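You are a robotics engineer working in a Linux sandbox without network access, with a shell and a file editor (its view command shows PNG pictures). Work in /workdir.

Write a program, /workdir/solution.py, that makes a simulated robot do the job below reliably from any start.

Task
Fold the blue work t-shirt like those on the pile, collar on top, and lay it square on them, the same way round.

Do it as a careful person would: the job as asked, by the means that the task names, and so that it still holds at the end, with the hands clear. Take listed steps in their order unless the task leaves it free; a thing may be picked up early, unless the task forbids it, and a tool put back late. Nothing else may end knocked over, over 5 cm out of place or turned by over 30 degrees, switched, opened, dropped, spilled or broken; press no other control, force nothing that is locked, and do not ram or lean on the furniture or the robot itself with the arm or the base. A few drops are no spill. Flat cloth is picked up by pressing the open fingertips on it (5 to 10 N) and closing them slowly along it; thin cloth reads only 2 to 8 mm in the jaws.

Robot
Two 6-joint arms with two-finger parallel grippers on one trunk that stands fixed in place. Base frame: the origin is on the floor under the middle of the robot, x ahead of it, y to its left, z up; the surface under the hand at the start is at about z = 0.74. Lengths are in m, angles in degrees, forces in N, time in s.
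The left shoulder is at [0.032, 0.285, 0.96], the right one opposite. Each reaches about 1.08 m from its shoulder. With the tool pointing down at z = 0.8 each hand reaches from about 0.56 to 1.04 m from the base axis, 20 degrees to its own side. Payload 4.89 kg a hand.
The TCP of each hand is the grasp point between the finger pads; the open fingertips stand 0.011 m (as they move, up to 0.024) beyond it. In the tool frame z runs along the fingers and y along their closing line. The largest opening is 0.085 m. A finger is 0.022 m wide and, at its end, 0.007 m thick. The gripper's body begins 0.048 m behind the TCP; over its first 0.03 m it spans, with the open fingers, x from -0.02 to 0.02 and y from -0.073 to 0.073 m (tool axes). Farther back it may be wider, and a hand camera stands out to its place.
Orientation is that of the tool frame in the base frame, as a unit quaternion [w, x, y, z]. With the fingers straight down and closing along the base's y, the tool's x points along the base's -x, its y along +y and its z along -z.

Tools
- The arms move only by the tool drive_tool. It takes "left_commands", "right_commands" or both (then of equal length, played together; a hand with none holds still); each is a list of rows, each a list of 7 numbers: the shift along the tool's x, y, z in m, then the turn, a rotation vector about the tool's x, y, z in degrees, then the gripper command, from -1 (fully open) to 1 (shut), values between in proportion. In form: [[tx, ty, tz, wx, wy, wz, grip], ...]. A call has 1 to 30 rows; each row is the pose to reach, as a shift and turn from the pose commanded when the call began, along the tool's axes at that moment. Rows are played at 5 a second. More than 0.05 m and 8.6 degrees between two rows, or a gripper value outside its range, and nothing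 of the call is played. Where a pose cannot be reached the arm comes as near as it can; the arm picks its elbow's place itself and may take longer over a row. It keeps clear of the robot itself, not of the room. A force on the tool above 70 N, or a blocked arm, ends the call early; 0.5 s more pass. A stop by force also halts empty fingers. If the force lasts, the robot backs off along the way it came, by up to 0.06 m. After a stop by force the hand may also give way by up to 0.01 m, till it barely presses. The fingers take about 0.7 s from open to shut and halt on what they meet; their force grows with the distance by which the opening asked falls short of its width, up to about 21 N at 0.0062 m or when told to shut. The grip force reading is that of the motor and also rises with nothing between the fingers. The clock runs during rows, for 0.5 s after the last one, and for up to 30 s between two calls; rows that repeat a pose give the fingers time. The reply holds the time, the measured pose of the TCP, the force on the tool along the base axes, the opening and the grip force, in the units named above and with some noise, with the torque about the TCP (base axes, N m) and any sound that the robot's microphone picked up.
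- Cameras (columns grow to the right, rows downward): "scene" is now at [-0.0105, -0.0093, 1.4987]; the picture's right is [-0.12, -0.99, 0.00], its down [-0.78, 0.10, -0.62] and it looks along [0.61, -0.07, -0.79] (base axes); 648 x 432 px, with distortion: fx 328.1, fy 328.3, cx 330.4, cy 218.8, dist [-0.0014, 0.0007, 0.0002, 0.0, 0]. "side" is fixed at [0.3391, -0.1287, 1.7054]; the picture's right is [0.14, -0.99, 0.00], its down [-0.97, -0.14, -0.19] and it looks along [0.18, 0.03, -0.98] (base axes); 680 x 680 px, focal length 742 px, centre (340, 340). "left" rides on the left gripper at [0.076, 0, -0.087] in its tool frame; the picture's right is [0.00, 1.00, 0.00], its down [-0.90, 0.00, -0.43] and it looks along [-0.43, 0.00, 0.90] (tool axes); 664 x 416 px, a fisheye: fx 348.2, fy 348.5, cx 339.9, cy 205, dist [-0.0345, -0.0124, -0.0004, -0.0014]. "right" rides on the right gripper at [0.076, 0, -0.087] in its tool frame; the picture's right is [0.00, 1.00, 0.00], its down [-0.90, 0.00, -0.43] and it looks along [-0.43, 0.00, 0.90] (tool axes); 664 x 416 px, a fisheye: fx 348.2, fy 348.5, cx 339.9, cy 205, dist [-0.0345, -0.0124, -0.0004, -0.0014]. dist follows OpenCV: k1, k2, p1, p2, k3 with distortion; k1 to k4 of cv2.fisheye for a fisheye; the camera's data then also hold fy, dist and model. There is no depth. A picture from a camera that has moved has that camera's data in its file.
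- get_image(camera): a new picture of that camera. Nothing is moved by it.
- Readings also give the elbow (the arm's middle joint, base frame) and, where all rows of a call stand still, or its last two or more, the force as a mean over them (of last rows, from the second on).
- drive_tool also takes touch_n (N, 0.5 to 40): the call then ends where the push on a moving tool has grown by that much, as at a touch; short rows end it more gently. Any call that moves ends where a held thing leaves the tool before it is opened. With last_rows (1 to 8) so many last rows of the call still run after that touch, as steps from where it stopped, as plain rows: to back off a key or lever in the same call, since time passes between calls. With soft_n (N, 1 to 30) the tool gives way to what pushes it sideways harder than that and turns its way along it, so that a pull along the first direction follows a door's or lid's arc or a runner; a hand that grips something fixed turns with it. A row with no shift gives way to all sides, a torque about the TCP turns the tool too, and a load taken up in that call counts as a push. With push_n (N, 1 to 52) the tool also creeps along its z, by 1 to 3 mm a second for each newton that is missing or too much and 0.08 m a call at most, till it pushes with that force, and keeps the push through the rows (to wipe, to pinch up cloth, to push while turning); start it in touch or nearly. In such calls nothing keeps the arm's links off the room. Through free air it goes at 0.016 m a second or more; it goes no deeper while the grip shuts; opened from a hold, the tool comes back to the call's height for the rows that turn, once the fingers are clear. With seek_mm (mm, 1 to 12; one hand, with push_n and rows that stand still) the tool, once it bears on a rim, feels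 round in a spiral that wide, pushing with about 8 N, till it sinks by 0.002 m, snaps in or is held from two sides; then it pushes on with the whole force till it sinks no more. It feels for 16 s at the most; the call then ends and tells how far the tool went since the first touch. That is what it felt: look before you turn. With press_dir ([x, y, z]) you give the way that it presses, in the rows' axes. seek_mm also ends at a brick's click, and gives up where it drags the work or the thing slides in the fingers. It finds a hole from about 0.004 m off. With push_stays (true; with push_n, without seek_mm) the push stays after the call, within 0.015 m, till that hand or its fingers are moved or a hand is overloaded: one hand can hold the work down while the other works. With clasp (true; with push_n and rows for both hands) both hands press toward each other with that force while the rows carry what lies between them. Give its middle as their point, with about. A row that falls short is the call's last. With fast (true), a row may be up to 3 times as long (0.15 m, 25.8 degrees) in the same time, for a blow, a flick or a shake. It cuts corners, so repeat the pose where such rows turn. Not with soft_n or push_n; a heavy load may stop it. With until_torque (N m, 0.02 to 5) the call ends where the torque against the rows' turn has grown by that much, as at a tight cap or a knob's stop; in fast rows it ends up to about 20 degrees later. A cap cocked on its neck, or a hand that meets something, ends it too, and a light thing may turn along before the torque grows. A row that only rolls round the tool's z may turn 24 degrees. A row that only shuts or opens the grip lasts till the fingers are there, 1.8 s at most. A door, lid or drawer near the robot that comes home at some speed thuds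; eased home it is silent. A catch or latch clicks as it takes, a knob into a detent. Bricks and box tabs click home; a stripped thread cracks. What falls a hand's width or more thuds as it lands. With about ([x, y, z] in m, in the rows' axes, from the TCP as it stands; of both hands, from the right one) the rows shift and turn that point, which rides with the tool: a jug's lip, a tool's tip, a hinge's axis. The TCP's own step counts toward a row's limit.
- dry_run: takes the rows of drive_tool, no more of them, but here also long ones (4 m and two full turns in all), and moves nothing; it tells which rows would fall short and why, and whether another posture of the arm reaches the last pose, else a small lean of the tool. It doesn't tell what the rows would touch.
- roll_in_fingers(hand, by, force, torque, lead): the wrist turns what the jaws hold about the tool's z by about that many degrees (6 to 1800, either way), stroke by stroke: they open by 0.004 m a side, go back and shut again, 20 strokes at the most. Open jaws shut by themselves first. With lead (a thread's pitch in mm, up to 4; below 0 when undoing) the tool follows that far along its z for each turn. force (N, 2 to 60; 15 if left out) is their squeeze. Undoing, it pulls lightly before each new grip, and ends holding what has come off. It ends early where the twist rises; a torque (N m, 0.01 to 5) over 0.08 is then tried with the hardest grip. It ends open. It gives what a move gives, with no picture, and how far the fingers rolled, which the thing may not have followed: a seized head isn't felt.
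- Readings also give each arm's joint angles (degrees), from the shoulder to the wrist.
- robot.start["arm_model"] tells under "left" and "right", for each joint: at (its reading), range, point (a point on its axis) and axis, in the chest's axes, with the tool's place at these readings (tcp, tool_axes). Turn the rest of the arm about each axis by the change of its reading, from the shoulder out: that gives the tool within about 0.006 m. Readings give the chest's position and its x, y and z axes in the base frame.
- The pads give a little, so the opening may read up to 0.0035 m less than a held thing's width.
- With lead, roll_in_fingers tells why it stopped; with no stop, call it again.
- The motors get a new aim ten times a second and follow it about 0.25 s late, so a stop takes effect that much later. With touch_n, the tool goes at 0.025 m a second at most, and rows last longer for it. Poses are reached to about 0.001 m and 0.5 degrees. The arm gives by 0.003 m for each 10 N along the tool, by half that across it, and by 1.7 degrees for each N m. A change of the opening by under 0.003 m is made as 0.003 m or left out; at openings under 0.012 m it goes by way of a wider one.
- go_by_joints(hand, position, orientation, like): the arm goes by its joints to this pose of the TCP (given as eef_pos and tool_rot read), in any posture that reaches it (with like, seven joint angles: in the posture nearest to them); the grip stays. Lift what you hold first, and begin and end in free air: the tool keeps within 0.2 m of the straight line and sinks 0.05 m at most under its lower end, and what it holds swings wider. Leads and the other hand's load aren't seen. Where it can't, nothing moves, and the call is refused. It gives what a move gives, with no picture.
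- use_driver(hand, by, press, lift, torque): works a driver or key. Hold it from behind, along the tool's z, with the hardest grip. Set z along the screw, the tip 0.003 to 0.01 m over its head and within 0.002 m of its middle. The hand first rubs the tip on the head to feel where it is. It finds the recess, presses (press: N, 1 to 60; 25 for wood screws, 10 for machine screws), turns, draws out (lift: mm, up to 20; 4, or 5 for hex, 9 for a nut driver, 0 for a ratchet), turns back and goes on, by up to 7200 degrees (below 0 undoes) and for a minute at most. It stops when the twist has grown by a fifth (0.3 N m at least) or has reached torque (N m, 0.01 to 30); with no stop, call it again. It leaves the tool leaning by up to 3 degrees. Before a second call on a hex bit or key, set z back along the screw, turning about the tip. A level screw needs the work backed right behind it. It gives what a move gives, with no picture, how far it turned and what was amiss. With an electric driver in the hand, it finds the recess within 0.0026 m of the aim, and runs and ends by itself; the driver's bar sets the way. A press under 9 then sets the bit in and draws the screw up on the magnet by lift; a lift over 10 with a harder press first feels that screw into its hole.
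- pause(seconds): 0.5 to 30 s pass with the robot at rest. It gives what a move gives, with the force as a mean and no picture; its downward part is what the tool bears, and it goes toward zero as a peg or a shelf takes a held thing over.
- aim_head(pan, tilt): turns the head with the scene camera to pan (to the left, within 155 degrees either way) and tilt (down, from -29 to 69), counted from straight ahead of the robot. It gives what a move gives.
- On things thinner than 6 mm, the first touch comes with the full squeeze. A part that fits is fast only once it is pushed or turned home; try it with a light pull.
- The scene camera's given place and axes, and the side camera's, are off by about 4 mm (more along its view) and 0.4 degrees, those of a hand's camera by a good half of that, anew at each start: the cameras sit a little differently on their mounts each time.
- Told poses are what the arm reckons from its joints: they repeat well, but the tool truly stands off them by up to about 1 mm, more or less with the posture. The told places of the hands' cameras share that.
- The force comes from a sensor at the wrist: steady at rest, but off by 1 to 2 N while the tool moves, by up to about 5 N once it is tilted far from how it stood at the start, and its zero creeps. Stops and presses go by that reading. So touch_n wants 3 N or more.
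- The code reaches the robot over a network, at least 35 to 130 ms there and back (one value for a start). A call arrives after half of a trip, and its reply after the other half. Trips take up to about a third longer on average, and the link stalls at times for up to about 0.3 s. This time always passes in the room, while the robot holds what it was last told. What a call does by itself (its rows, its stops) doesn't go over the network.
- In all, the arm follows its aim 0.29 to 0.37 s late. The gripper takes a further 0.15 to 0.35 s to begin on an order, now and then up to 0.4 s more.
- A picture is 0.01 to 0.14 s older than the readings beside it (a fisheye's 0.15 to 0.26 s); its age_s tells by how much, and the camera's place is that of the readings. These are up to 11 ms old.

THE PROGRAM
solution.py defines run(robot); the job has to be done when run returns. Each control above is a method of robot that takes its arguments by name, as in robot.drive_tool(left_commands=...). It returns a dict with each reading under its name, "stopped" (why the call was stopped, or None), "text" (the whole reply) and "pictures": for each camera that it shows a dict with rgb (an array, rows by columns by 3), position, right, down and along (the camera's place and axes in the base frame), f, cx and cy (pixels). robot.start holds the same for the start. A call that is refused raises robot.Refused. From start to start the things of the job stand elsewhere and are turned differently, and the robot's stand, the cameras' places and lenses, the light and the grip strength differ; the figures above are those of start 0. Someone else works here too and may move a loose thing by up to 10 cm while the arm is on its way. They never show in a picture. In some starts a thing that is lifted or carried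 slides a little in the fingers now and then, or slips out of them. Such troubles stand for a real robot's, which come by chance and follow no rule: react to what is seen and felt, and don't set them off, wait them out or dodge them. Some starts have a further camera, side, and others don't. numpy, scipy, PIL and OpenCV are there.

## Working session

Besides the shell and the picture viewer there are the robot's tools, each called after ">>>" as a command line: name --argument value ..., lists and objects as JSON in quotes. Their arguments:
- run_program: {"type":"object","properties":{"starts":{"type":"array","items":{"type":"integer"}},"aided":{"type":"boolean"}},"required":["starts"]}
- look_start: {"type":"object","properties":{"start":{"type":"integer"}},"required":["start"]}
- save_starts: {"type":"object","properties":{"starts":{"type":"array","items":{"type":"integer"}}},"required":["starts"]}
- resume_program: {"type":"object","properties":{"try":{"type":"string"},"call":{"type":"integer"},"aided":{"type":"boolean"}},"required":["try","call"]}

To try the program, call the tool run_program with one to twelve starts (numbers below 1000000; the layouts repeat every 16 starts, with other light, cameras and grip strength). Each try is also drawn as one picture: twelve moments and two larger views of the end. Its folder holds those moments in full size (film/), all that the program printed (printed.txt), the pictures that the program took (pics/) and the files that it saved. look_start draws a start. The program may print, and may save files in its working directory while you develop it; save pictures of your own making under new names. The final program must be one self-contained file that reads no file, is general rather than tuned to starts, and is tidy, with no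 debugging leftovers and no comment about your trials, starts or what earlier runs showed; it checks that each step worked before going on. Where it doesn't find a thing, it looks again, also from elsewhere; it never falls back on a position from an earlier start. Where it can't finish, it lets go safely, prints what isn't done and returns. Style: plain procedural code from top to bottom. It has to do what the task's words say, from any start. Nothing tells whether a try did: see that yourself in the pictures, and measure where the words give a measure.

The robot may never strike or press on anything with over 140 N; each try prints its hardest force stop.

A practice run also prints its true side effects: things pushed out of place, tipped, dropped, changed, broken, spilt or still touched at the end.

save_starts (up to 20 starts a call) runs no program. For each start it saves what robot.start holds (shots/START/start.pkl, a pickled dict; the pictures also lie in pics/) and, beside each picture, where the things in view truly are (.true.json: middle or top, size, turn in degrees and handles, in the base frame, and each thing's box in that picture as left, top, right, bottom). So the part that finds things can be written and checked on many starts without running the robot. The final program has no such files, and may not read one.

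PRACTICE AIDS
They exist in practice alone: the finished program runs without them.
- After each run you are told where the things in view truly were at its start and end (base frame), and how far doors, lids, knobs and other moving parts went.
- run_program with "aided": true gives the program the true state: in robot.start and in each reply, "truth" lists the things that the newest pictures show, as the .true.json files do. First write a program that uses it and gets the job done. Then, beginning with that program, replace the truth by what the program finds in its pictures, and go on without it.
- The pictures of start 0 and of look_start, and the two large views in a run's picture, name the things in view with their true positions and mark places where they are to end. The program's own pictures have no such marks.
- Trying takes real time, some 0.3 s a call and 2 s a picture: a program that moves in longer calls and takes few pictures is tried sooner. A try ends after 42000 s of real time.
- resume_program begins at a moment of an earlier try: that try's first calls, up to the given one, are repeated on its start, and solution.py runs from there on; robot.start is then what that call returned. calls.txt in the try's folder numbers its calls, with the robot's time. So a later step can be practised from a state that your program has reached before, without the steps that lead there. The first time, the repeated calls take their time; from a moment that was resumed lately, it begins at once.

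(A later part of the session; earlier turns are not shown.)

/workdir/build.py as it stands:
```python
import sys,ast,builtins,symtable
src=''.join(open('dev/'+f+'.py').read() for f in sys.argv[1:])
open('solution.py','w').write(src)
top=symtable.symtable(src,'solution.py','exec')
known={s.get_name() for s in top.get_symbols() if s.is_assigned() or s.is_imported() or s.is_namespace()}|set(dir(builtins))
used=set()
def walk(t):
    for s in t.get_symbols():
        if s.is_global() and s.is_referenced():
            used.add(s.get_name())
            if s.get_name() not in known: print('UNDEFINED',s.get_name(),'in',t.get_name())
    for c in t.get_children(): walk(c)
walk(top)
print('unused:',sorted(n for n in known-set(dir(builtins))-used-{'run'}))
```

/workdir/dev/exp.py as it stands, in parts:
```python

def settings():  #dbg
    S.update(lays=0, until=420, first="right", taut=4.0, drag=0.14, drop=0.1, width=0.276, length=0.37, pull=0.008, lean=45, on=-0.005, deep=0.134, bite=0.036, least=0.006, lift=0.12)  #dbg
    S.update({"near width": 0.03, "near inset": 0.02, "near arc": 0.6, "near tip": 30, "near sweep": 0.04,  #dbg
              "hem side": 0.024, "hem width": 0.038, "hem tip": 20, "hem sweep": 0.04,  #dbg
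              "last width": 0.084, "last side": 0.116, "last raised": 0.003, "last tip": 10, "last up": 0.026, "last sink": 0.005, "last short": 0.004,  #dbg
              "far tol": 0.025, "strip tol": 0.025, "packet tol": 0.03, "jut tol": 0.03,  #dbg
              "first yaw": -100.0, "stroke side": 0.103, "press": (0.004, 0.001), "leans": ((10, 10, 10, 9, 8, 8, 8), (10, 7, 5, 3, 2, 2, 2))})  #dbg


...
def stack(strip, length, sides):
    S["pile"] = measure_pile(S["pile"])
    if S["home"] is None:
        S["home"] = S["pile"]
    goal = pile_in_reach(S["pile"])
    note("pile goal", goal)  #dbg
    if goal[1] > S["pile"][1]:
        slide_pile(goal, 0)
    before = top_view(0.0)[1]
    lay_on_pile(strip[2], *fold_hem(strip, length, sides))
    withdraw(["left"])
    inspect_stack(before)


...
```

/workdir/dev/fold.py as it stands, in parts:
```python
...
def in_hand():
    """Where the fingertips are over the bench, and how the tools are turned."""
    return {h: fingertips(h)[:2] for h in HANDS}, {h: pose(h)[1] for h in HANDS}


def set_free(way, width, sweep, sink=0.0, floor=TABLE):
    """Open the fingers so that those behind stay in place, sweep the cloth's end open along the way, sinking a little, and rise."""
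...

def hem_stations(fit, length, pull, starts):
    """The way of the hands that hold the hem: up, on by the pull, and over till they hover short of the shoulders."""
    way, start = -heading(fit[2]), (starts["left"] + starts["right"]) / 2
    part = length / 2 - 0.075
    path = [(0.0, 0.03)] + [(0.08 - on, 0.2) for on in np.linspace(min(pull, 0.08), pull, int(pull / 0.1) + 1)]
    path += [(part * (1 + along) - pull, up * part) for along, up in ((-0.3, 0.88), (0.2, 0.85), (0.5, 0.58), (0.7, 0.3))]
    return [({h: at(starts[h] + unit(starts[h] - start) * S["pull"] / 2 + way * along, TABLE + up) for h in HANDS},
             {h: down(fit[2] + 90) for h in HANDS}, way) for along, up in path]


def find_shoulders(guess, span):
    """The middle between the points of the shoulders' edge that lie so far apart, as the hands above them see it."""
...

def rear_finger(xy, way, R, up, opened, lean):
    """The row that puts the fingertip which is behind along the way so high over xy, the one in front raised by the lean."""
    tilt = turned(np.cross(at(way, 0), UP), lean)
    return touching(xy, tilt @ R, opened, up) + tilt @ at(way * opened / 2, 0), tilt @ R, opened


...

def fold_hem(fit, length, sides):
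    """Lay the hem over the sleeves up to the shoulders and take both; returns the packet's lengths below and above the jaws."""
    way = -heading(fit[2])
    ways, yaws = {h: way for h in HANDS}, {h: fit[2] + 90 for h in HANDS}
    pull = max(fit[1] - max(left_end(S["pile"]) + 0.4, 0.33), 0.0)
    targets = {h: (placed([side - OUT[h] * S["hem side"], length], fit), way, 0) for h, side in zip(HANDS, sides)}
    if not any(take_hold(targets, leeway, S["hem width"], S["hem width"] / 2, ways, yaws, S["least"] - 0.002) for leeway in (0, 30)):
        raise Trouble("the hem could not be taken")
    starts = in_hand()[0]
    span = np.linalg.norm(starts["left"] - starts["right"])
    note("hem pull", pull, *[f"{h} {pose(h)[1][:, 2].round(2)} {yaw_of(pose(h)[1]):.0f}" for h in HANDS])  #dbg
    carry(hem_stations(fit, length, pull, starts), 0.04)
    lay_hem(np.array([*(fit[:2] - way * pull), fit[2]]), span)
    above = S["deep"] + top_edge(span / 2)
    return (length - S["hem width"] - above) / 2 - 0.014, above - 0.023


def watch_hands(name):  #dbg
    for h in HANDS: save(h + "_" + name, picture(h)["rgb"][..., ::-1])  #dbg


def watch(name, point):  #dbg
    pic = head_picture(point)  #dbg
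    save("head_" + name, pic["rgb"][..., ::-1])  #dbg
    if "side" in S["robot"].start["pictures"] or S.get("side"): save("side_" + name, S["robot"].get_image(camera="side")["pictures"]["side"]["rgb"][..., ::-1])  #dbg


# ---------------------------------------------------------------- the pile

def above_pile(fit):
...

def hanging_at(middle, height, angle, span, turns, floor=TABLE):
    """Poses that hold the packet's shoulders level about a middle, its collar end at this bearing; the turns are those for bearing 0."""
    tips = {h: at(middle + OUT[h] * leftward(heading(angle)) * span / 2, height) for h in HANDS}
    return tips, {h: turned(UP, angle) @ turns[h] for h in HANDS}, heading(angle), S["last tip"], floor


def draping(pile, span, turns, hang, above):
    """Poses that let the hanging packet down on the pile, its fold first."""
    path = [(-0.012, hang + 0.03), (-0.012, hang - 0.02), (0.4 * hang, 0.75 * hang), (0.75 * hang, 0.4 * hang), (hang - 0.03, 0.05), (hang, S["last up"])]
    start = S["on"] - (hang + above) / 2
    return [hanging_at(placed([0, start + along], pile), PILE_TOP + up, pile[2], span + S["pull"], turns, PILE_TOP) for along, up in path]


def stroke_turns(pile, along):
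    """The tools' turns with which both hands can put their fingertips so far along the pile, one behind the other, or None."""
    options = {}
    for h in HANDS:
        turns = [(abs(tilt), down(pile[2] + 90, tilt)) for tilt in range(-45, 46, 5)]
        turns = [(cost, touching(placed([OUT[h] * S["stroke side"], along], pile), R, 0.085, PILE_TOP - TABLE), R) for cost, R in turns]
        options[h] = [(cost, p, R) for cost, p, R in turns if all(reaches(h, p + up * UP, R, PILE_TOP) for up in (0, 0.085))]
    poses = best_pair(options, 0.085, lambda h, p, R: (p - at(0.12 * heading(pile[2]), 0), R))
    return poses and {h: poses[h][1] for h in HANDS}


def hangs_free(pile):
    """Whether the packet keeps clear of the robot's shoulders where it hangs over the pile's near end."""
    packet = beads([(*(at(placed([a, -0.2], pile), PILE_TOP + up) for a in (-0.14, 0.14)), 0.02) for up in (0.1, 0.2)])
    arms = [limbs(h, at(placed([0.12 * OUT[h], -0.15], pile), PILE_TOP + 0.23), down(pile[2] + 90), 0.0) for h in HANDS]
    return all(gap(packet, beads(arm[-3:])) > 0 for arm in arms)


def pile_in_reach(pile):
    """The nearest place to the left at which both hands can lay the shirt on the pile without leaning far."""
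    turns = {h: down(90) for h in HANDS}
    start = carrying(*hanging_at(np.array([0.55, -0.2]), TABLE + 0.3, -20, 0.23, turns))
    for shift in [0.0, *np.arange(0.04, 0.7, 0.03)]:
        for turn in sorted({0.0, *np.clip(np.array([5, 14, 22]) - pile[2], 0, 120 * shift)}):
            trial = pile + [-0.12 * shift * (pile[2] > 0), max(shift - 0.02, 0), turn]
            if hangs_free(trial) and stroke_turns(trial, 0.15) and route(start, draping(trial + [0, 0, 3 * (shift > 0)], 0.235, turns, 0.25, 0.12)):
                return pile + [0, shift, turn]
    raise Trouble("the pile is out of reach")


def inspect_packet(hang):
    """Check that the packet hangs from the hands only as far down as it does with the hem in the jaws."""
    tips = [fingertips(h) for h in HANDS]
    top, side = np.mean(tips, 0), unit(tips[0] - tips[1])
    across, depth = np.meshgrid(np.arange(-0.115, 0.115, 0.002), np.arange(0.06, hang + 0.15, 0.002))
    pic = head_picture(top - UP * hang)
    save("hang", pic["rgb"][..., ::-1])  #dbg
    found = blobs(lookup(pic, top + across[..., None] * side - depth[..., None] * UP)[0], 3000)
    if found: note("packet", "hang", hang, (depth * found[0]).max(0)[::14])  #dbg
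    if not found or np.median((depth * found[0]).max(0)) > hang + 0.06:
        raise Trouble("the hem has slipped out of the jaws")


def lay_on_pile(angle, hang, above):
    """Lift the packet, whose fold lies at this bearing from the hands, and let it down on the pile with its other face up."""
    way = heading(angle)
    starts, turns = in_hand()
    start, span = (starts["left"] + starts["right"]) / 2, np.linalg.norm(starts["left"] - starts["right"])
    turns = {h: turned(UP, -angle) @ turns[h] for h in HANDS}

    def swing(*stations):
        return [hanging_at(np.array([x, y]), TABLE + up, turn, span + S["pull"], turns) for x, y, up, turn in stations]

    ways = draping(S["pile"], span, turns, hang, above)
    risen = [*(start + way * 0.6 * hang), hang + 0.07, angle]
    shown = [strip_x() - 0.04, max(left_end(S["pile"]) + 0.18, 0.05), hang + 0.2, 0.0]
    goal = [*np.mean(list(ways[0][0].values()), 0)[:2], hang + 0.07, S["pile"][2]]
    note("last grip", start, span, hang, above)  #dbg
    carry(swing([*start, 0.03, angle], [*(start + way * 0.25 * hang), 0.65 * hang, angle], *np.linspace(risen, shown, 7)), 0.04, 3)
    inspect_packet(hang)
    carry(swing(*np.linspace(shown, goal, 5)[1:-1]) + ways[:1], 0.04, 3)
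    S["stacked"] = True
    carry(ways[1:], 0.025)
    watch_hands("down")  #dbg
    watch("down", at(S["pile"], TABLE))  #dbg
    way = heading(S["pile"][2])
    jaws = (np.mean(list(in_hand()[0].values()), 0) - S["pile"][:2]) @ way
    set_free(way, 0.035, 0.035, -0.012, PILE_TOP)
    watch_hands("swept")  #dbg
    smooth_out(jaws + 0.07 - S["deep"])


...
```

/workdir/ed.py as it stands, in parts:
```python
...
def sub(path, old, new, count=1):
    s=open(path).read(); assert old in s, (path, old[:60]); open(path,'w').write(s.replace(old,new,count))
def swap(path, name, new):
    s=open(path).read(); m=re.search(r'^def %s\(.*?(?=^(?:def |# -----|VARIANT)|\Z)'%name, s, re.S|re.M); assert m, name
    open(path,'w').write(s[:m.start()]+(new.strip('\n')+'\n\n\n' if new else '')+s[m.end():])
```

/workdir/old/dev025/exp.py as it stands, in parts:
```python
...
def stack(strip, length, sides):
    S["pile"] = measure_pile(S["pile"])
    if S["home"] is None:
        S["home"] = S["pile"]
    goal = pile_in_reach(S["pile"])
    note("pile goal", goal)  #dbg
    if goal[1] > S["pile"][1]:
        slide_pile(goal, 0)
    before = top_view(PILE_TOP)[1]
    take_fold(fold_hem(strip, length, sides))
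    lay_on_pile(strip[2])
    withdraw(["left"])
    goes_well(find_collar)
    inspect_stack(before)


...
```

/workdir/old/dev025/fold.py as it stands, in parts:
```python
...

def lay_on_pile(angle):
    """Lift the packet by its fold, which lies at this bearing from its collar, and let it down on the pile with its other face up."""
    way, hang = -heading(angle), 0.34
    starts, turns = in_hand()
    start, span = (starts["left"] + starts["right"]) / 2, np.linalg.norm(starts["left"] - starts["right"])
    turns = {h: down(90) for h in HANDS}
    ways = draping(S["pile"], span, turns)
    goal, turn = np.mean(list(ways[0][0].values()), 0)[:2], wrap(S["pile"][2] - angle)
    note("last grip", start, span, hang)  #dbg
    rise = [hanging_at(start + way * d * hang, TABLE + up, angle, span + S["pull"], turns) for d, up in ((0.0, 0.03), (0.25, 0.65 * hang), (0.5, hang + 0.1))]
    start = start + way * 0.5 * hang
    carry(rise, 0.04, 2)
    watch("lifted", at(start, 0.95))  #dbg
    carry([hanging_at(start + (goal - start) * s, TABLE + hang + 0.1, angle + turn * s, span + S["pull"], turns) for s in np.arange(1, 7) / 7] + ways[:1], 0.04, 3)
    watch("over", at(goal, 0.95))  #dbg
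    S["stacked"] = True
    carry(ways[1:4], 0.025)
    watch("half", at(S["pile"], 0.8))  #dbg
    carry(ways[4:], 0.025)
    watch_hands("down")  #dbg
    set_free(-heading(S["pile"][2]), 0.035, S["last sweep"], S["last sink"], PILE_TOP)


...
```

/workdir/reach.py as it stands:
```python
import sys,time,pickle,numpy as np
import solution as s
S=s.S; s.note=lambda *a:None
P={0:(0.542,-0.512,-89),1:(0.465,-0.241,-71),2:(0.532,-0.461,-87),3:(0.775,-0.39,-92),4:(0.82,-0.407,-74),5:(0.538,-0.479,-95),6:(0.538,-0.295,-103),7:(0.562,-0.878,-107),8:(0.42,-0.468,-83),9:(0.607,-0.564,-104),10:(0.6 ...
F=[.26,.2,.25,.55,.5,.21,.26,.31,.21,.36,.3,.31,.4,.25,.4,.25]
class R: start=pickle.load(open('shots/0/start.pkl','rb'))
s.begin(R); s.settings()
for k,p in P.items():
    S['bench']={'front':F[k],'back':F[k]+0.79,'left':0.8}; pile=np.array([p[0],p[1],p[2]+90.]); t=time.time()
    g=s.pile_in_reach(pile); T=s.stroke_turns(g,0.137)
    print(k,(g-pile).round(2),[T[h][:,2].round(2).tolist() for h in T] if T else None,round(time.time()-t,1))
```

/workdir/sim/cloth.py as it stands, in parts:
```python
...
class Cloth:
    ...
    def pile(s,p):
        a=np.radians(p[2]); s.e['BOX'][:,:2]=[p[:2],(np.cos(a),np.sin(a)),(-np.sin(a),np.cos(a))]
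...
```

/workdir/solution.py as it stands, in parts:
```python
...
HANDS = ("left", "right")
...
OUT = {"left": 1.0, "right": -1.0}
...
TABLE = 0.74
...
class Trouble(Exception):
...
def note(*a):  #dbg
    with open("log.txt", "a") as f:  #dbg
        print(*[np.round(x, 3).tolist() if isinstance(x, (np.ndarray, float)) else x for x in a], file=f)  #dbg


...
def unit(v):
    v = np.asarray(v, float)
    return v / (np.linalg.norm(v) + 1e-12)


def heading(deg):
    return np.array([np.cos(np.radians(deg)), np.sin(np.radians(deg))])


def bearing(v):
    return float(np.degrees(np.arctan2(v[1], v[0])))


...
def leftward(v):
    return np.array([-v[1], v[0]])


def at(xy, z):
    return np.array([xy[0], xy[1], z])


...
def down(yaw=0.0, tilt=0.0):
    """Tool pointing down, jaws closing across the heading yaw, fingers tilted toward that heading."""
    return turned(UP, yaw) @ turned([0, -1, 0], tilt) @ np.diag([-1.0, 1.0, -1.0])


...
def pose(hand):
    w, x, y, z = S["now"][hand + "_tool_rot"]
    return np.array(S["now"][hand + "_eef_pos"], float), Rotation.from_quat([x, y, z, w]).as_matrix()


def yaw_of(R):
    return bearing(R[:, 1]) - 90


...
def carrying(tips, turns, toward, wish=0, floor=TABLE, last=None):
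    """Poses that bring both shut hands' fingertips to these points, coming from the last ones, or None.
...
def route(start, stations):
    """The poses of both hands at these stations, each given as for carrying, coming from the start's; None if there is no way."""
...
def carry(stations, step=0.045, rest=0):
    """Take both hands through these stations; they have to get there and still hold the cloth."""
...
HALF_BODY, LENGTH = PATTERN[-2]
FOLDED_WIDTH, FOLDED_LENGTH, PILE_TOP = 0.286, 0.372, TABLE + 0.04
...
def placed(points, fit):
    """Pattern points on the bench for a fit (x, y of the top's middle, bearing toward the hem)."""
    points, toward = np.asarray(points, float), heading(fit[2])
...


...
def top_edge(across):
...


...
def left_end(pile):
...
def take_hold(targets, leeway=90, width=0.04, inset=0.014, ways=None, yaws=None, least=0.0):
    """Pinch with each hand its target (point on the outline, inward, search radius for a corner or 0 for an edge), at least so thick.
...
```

```bash
cd /workdir && export OMP_NUM_THREADS=1 OPENBLAS_NUM_THREADS=1 && cp -r dev old/dev031 && cat > /tmp/e.py <<'E'
from ed import sub, swap
f='dev/fold.py'
for n in ('rear_finger','lay_hem','stroke_turns','smooth_out','hangs_free','inspect_packet'): swap(f,n,'')
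swap(f,'hem_stations','''def hem_stations(fit, length, pull, starts):
    """The way of the hands that hold the hem: up, on by the pull, and over till they hover short of the shoulders."""
    way, start = -heading(fit[2]), (starts["left"] + starts["right"]) / 2
    part = length / 2 - 0.055
    path = [(0.0, 0.03)] + [(0.08 - on, 0.2) for on in np.linspace(min(pull, 0.08), pull, int(pull / 0.1) + 1)]
    path += [(part * (1 + along) - pull, up * part) for along, up in ((-0.3, 0.88), (0.2, 0.85), (0.5, 0.58), (0.7, 0.3))]
    return [({h: at(starts[h] + unit(starts[h] - start) * S["pull"] / 2 + way * along, TABLE + up) for h in HANDS},
             {h: down(fit[2] + 90) for h in HANDS}, way) for along, up in path]
''')
swap(f,'fold_hem','''def fold_hem(fit, length, sides):
    """Lay the hem over the sleeves, so far short of the top that the shirt gets as long as those on the pile; returns its fit."""
    way = -heading(fit[2])
    ways, yaws = {h: way for h in HANDS}, {h: fit[2] + 90 for h in HANDS}
    pull = max(fit[1] - max(left_end(S["pile"]) + 0.47, 0.45), 0.0)
    targets = {h: (placed([side - OUT[h] * S["hem side"], length], fit), way, 0) for h, side in zip(HANDS, sides)}
    if not any(take_hold(targets, leeway, S["hem width"], S["hem width"] / 2, ways, yaws, 0.004) for leeway in (0, 30)):
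        raise Trouble("the hem could not be taken")
    starts = in_hand()[0]
    span = np.linalg.norm(starts["left"] - starts["right"])
    note("hem pull", pull, *[f"{h} {pose(h)[1][:, 2].round(2)} {yaw_of(pose(h)[1]):.0f}" for h in HANDS])  #dbg
    carry(hem_stations(fit, length, pull, starts), 0.04)
    fit = np.array([*(find_shoulders(np.array([*(fit[:2] - way * pull), fit[2]]), span) + way * top_edge(span / 2)), fit[2]])
    carry([({h: at(placed([OUT[h] * (span + S["pull"]) / 2, S["short"] + S["hem width"] + back], fit), TABLE + up) for h in HANDS},
            {h: down(yaws[h]) for h in HANDS}, way, S["hem tip"]) for back, up in ((0.015, 0.05), (0.0, 0.022))], 0.025)
    set_free(way, 0.03, S["hem width"] + 0.012, 0.004)
    watch_hands("hem")  #dbg
    return fit


def take_fold(fit):
    """Pinch the fold of the packet near both its ends."""
    way, depth = -heading(fit[2]), (LENGTH + S["short"]) / 2 - 0.02
    ways, yaws = {h: way for h in HANDS}, {h: fit[2] + 90 for h in HANDS}
    targets = {h: (placed([OUT[h] * (S["width"] / 2 - S["fold side"]), depth], fit), way, 0) for h in HANDS}
    if not any(take_hold(targets, leeway, S["fold width"], S["fold inset"], ways, yaws, 0.004) for leeway in (0, 30)):
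        raise Trouble("the fold could not be taken")
    watch_hands("fold")  #dbg
''')
swap(f,'hanging_at','''def hanging_at(middle, height, angle, span, floor=TABLE):
    """The station at which the hands hold the packet's fold level about a middle, its print facing along this bearing."""
    tips = {h: at(middle + OUT[h] * leftward(heading(angle)) * span / 2, height) for h in HANDS}
    return tips, {h: down(angle + 90) for h in HANDS}, heading(angle), -S["last tip"], floor
''')
swap(f,'draping','''def draping(pile, span):
    """Stations that let the hanging packet down over the far edge of the pile and trail it to the near one."""
    path = [(0.19, 0.385), (0.19, 0.32), (0.13, 0.26), (0.0, 0.155), (-0.1, 0.07), (S["jaws"], S["last up"])]
    return [hanging_at(placed([0, along], pile), PILE_TOP + up, pile[2], span, PILE_TOP) for along, up in path]
''')
swap(f,'pile_in_reach','''def pile_in_reach(pile):
    """The nearest place to the left at which both hands can lay the shirt on the pile."""
    start = carrying(*hanging_at(np.array([0.6, -0.2]), TABLE + 0.42, -20, 0.22))
    for shift in [0.0, *np.arange(0.04, 0.7, 0.03)]:
        for turn in sorted({0.0, *np.clip(np.array([5, 14, 22]) - pile[2], 0, 120 * shift)}):
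            trial = pile + [-0.12 * shift * (pile[2] > 0), max(shift - 0.02, 0), turn]
            if route(start, draping(trial + [0.01, -0.01, 0], 0.215)):
                return pile + [0, shift, turn]
    raise Trouble("the pile is out of reach")
''')
swap(f,'lay_on_pile','''def lay_on_pile(angle):
    """Lift the packet by its fold, which lies at this bearing from its collar, and let it down on the pile with its other face up."""
    way, hang = -heading(angle), 0.33
    starts = in_hand()[0]
    start, span = (starts["left"] + starts["right"]) / 2, np.linalg.norm(starts["left"] - starts["right"]) + S["pull"]
    ways = draping(S["pile"], span)
    risen = [*(start + way * 0.5 * hang), hang + 0.1, angle]
    goal = [*np.mean(list(ways[0][0].values()), 0)[:2], hang + 0.1, S["pile"][2]]
    path = [[*start, 0.03, angle], [*(start + way * 0.25 * hang), 0.65 * hang, angle], *np.linspace(risen, goal, 8)[:-1]]
    note("last grip", start, span, hang)  #dbg
    carry([hanging_at(np.array([x, y]), TABLE + up, turn, span) for x, y, up, turn in path] + ways[:1], 0.04, 3)
    S["stacked"] = True
    carry(ways[1:], 0.025)
    watch_hands("down")  #dbg
    set_free(-heading(S["pile"][2]), 0.035, S["last sweep"], S["last sink"], PILE_TOP)
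''')
g='dev/exp.py'
sub(g,'''    lay_on_pile(strip[2], *fold_hem(strip, length, sides))
''','''    take_fold(fold_hem(strip, length, sides))
    lay_on_pile(strip[2])
''')
swap(g,'settings','''def settings():  #dbg
    S.update(lays=0, until=420, first="right", taut=4.0, drag=0.14, drop=0.1, width=0.268, pull=0.008, jaws=-0.15, short=0.04)  #dbg
    S.update({"near width": 0.03, "near inset": 0.02, "near arc": 0.6, "near tip": 30, "near sweep": 0.04,  #dbg
              "hem side": 0.024, "hem width": 0.038, "hem tip": 20, "fold side": 0.026, "fold width": 0.05, "fold inset": 0.012,  #dbg
              "last tip": 10, "last up": 0.022, "last sink": 0.0, "last sweep": 0.045,  #dbg
              "far tol": 0.025, "strip tol": 0.025, "first yaw": -100.0})  #dbg
''')
E
cat ed.py; PYTHONPATH=. python3 /tmp/e.py && python3 build.py core shape survey grip spread fold exp res && grep -n "def hanging_at" -A4 runs/025_start5/solution.py; sed -i 's/T=s.stroke_turns(g,0.137)/T=s.carrying(*s.draping(g,0.22)[0]); T={h:T[h][1] for h in T}/' reach.py; python3 reach.py
```

```text
import re
def sub(path, old, new, count=1):
    s=open(path).read(); assert old in s, (path, old[:60]); open(path,'w').write(s.replace(old,new,count))
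def swap(path, name, new):
    s=open(path).read(); m=re.search(r'^def %s\(.*?(?=^(?:def |# -----|VARIANT)|\Z)'%name, s, re.S|re.M); assert m, name
    open(path,'w').write(s[:m.start()]+(new.strip('\n')+'\n\n\n' if new else '')+s[m.end():])
unused: ['TIME_LIMIT']
1283:def hanging_at(middle, height, angle, span, turns, floor=TABLE):
1284-    """Poses that hold the packet's shoulders level about a middle, its collar end at this bearing; the turns are those for bearing 0."""
1285-    tips = {h: at(middle + OUT[h] * leftward(heading(angle)) * span / 2, height) for h in HANDS}
1286-    return tips, {h: turned(UP, angle) @ turns[h] for h in HANDS}, heading(angle), S["last tip"], floor
1287-
0 [0.   0.04 0.  ] [[0.67, -0.49, -0.56], [0.17, 0.0, -0.98]] 0.5
1 [0. 0. 0.] [[0.16, 0.06, -0.98], [0.16, 0.06, -0.98]] 0.5
2 [0. 0. 0.] [[0.74, -0.3, -0.6], [0.17, 0.01, -0.98]] 0.4
3 [ 0.    0.13 15.6 ] [[0.87, -0.14, -0.47], [0.49, 0.12, -0.87]] 0.8
4 [0.  0.1 6. ] [[0.78, -0.38, -0.49], [0.71, 0.29, -0.64]] 0.6
5 [0. 0. 0.] [[0.7, -0.56, -0.43], [0.17, -0.02, -0.98]] 0.4
6 [0. 0. 0.] [[0.63, -0.14, -0.77], [0.17, -0.04, -0.98]] 0.4
7 [ 0.    0.34 31.  ] [[0.29, -0.82, -0.49], [0.17, 0.04, -0.98]] 0.7
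8 [0. 0. 0.] [[0.21, -0.48, -0.85], [0.17, 0.02, -0.98]] 0.6
9 [ 0.    0.13 15.6 ] [[0.76, -0.48, -0.43], [0.17, 0.0, -0.98]] 0.5
10 [0. 0. 0.] [[0.75, -0.13, -0.64], [0.17, -0.03, -0.98]] 0.4
11 [0. 0. 0.] [[0.43, -0.67, -0.6], [0.17, 0.05, -0.98]] 0.4
12 [0.  0.1 9. ] [[0.4, -0.77, -0.49], [0.46, 0.19, -0.87]] 0.7
13 [0. 0. 0.] [[0.53, -0.39, -0.75], [0.17, 0.04, -0.98]] 0.4
14 [0.   0.16 5.  ] [[0.48, -0.74, -0.47], [0.46, 0.19, -0.87]] 0.6
15 [0. 0. 0.] [[0.26, -0.45, -0.85], [0.17, 0.04, -0.98]] 0.4
```

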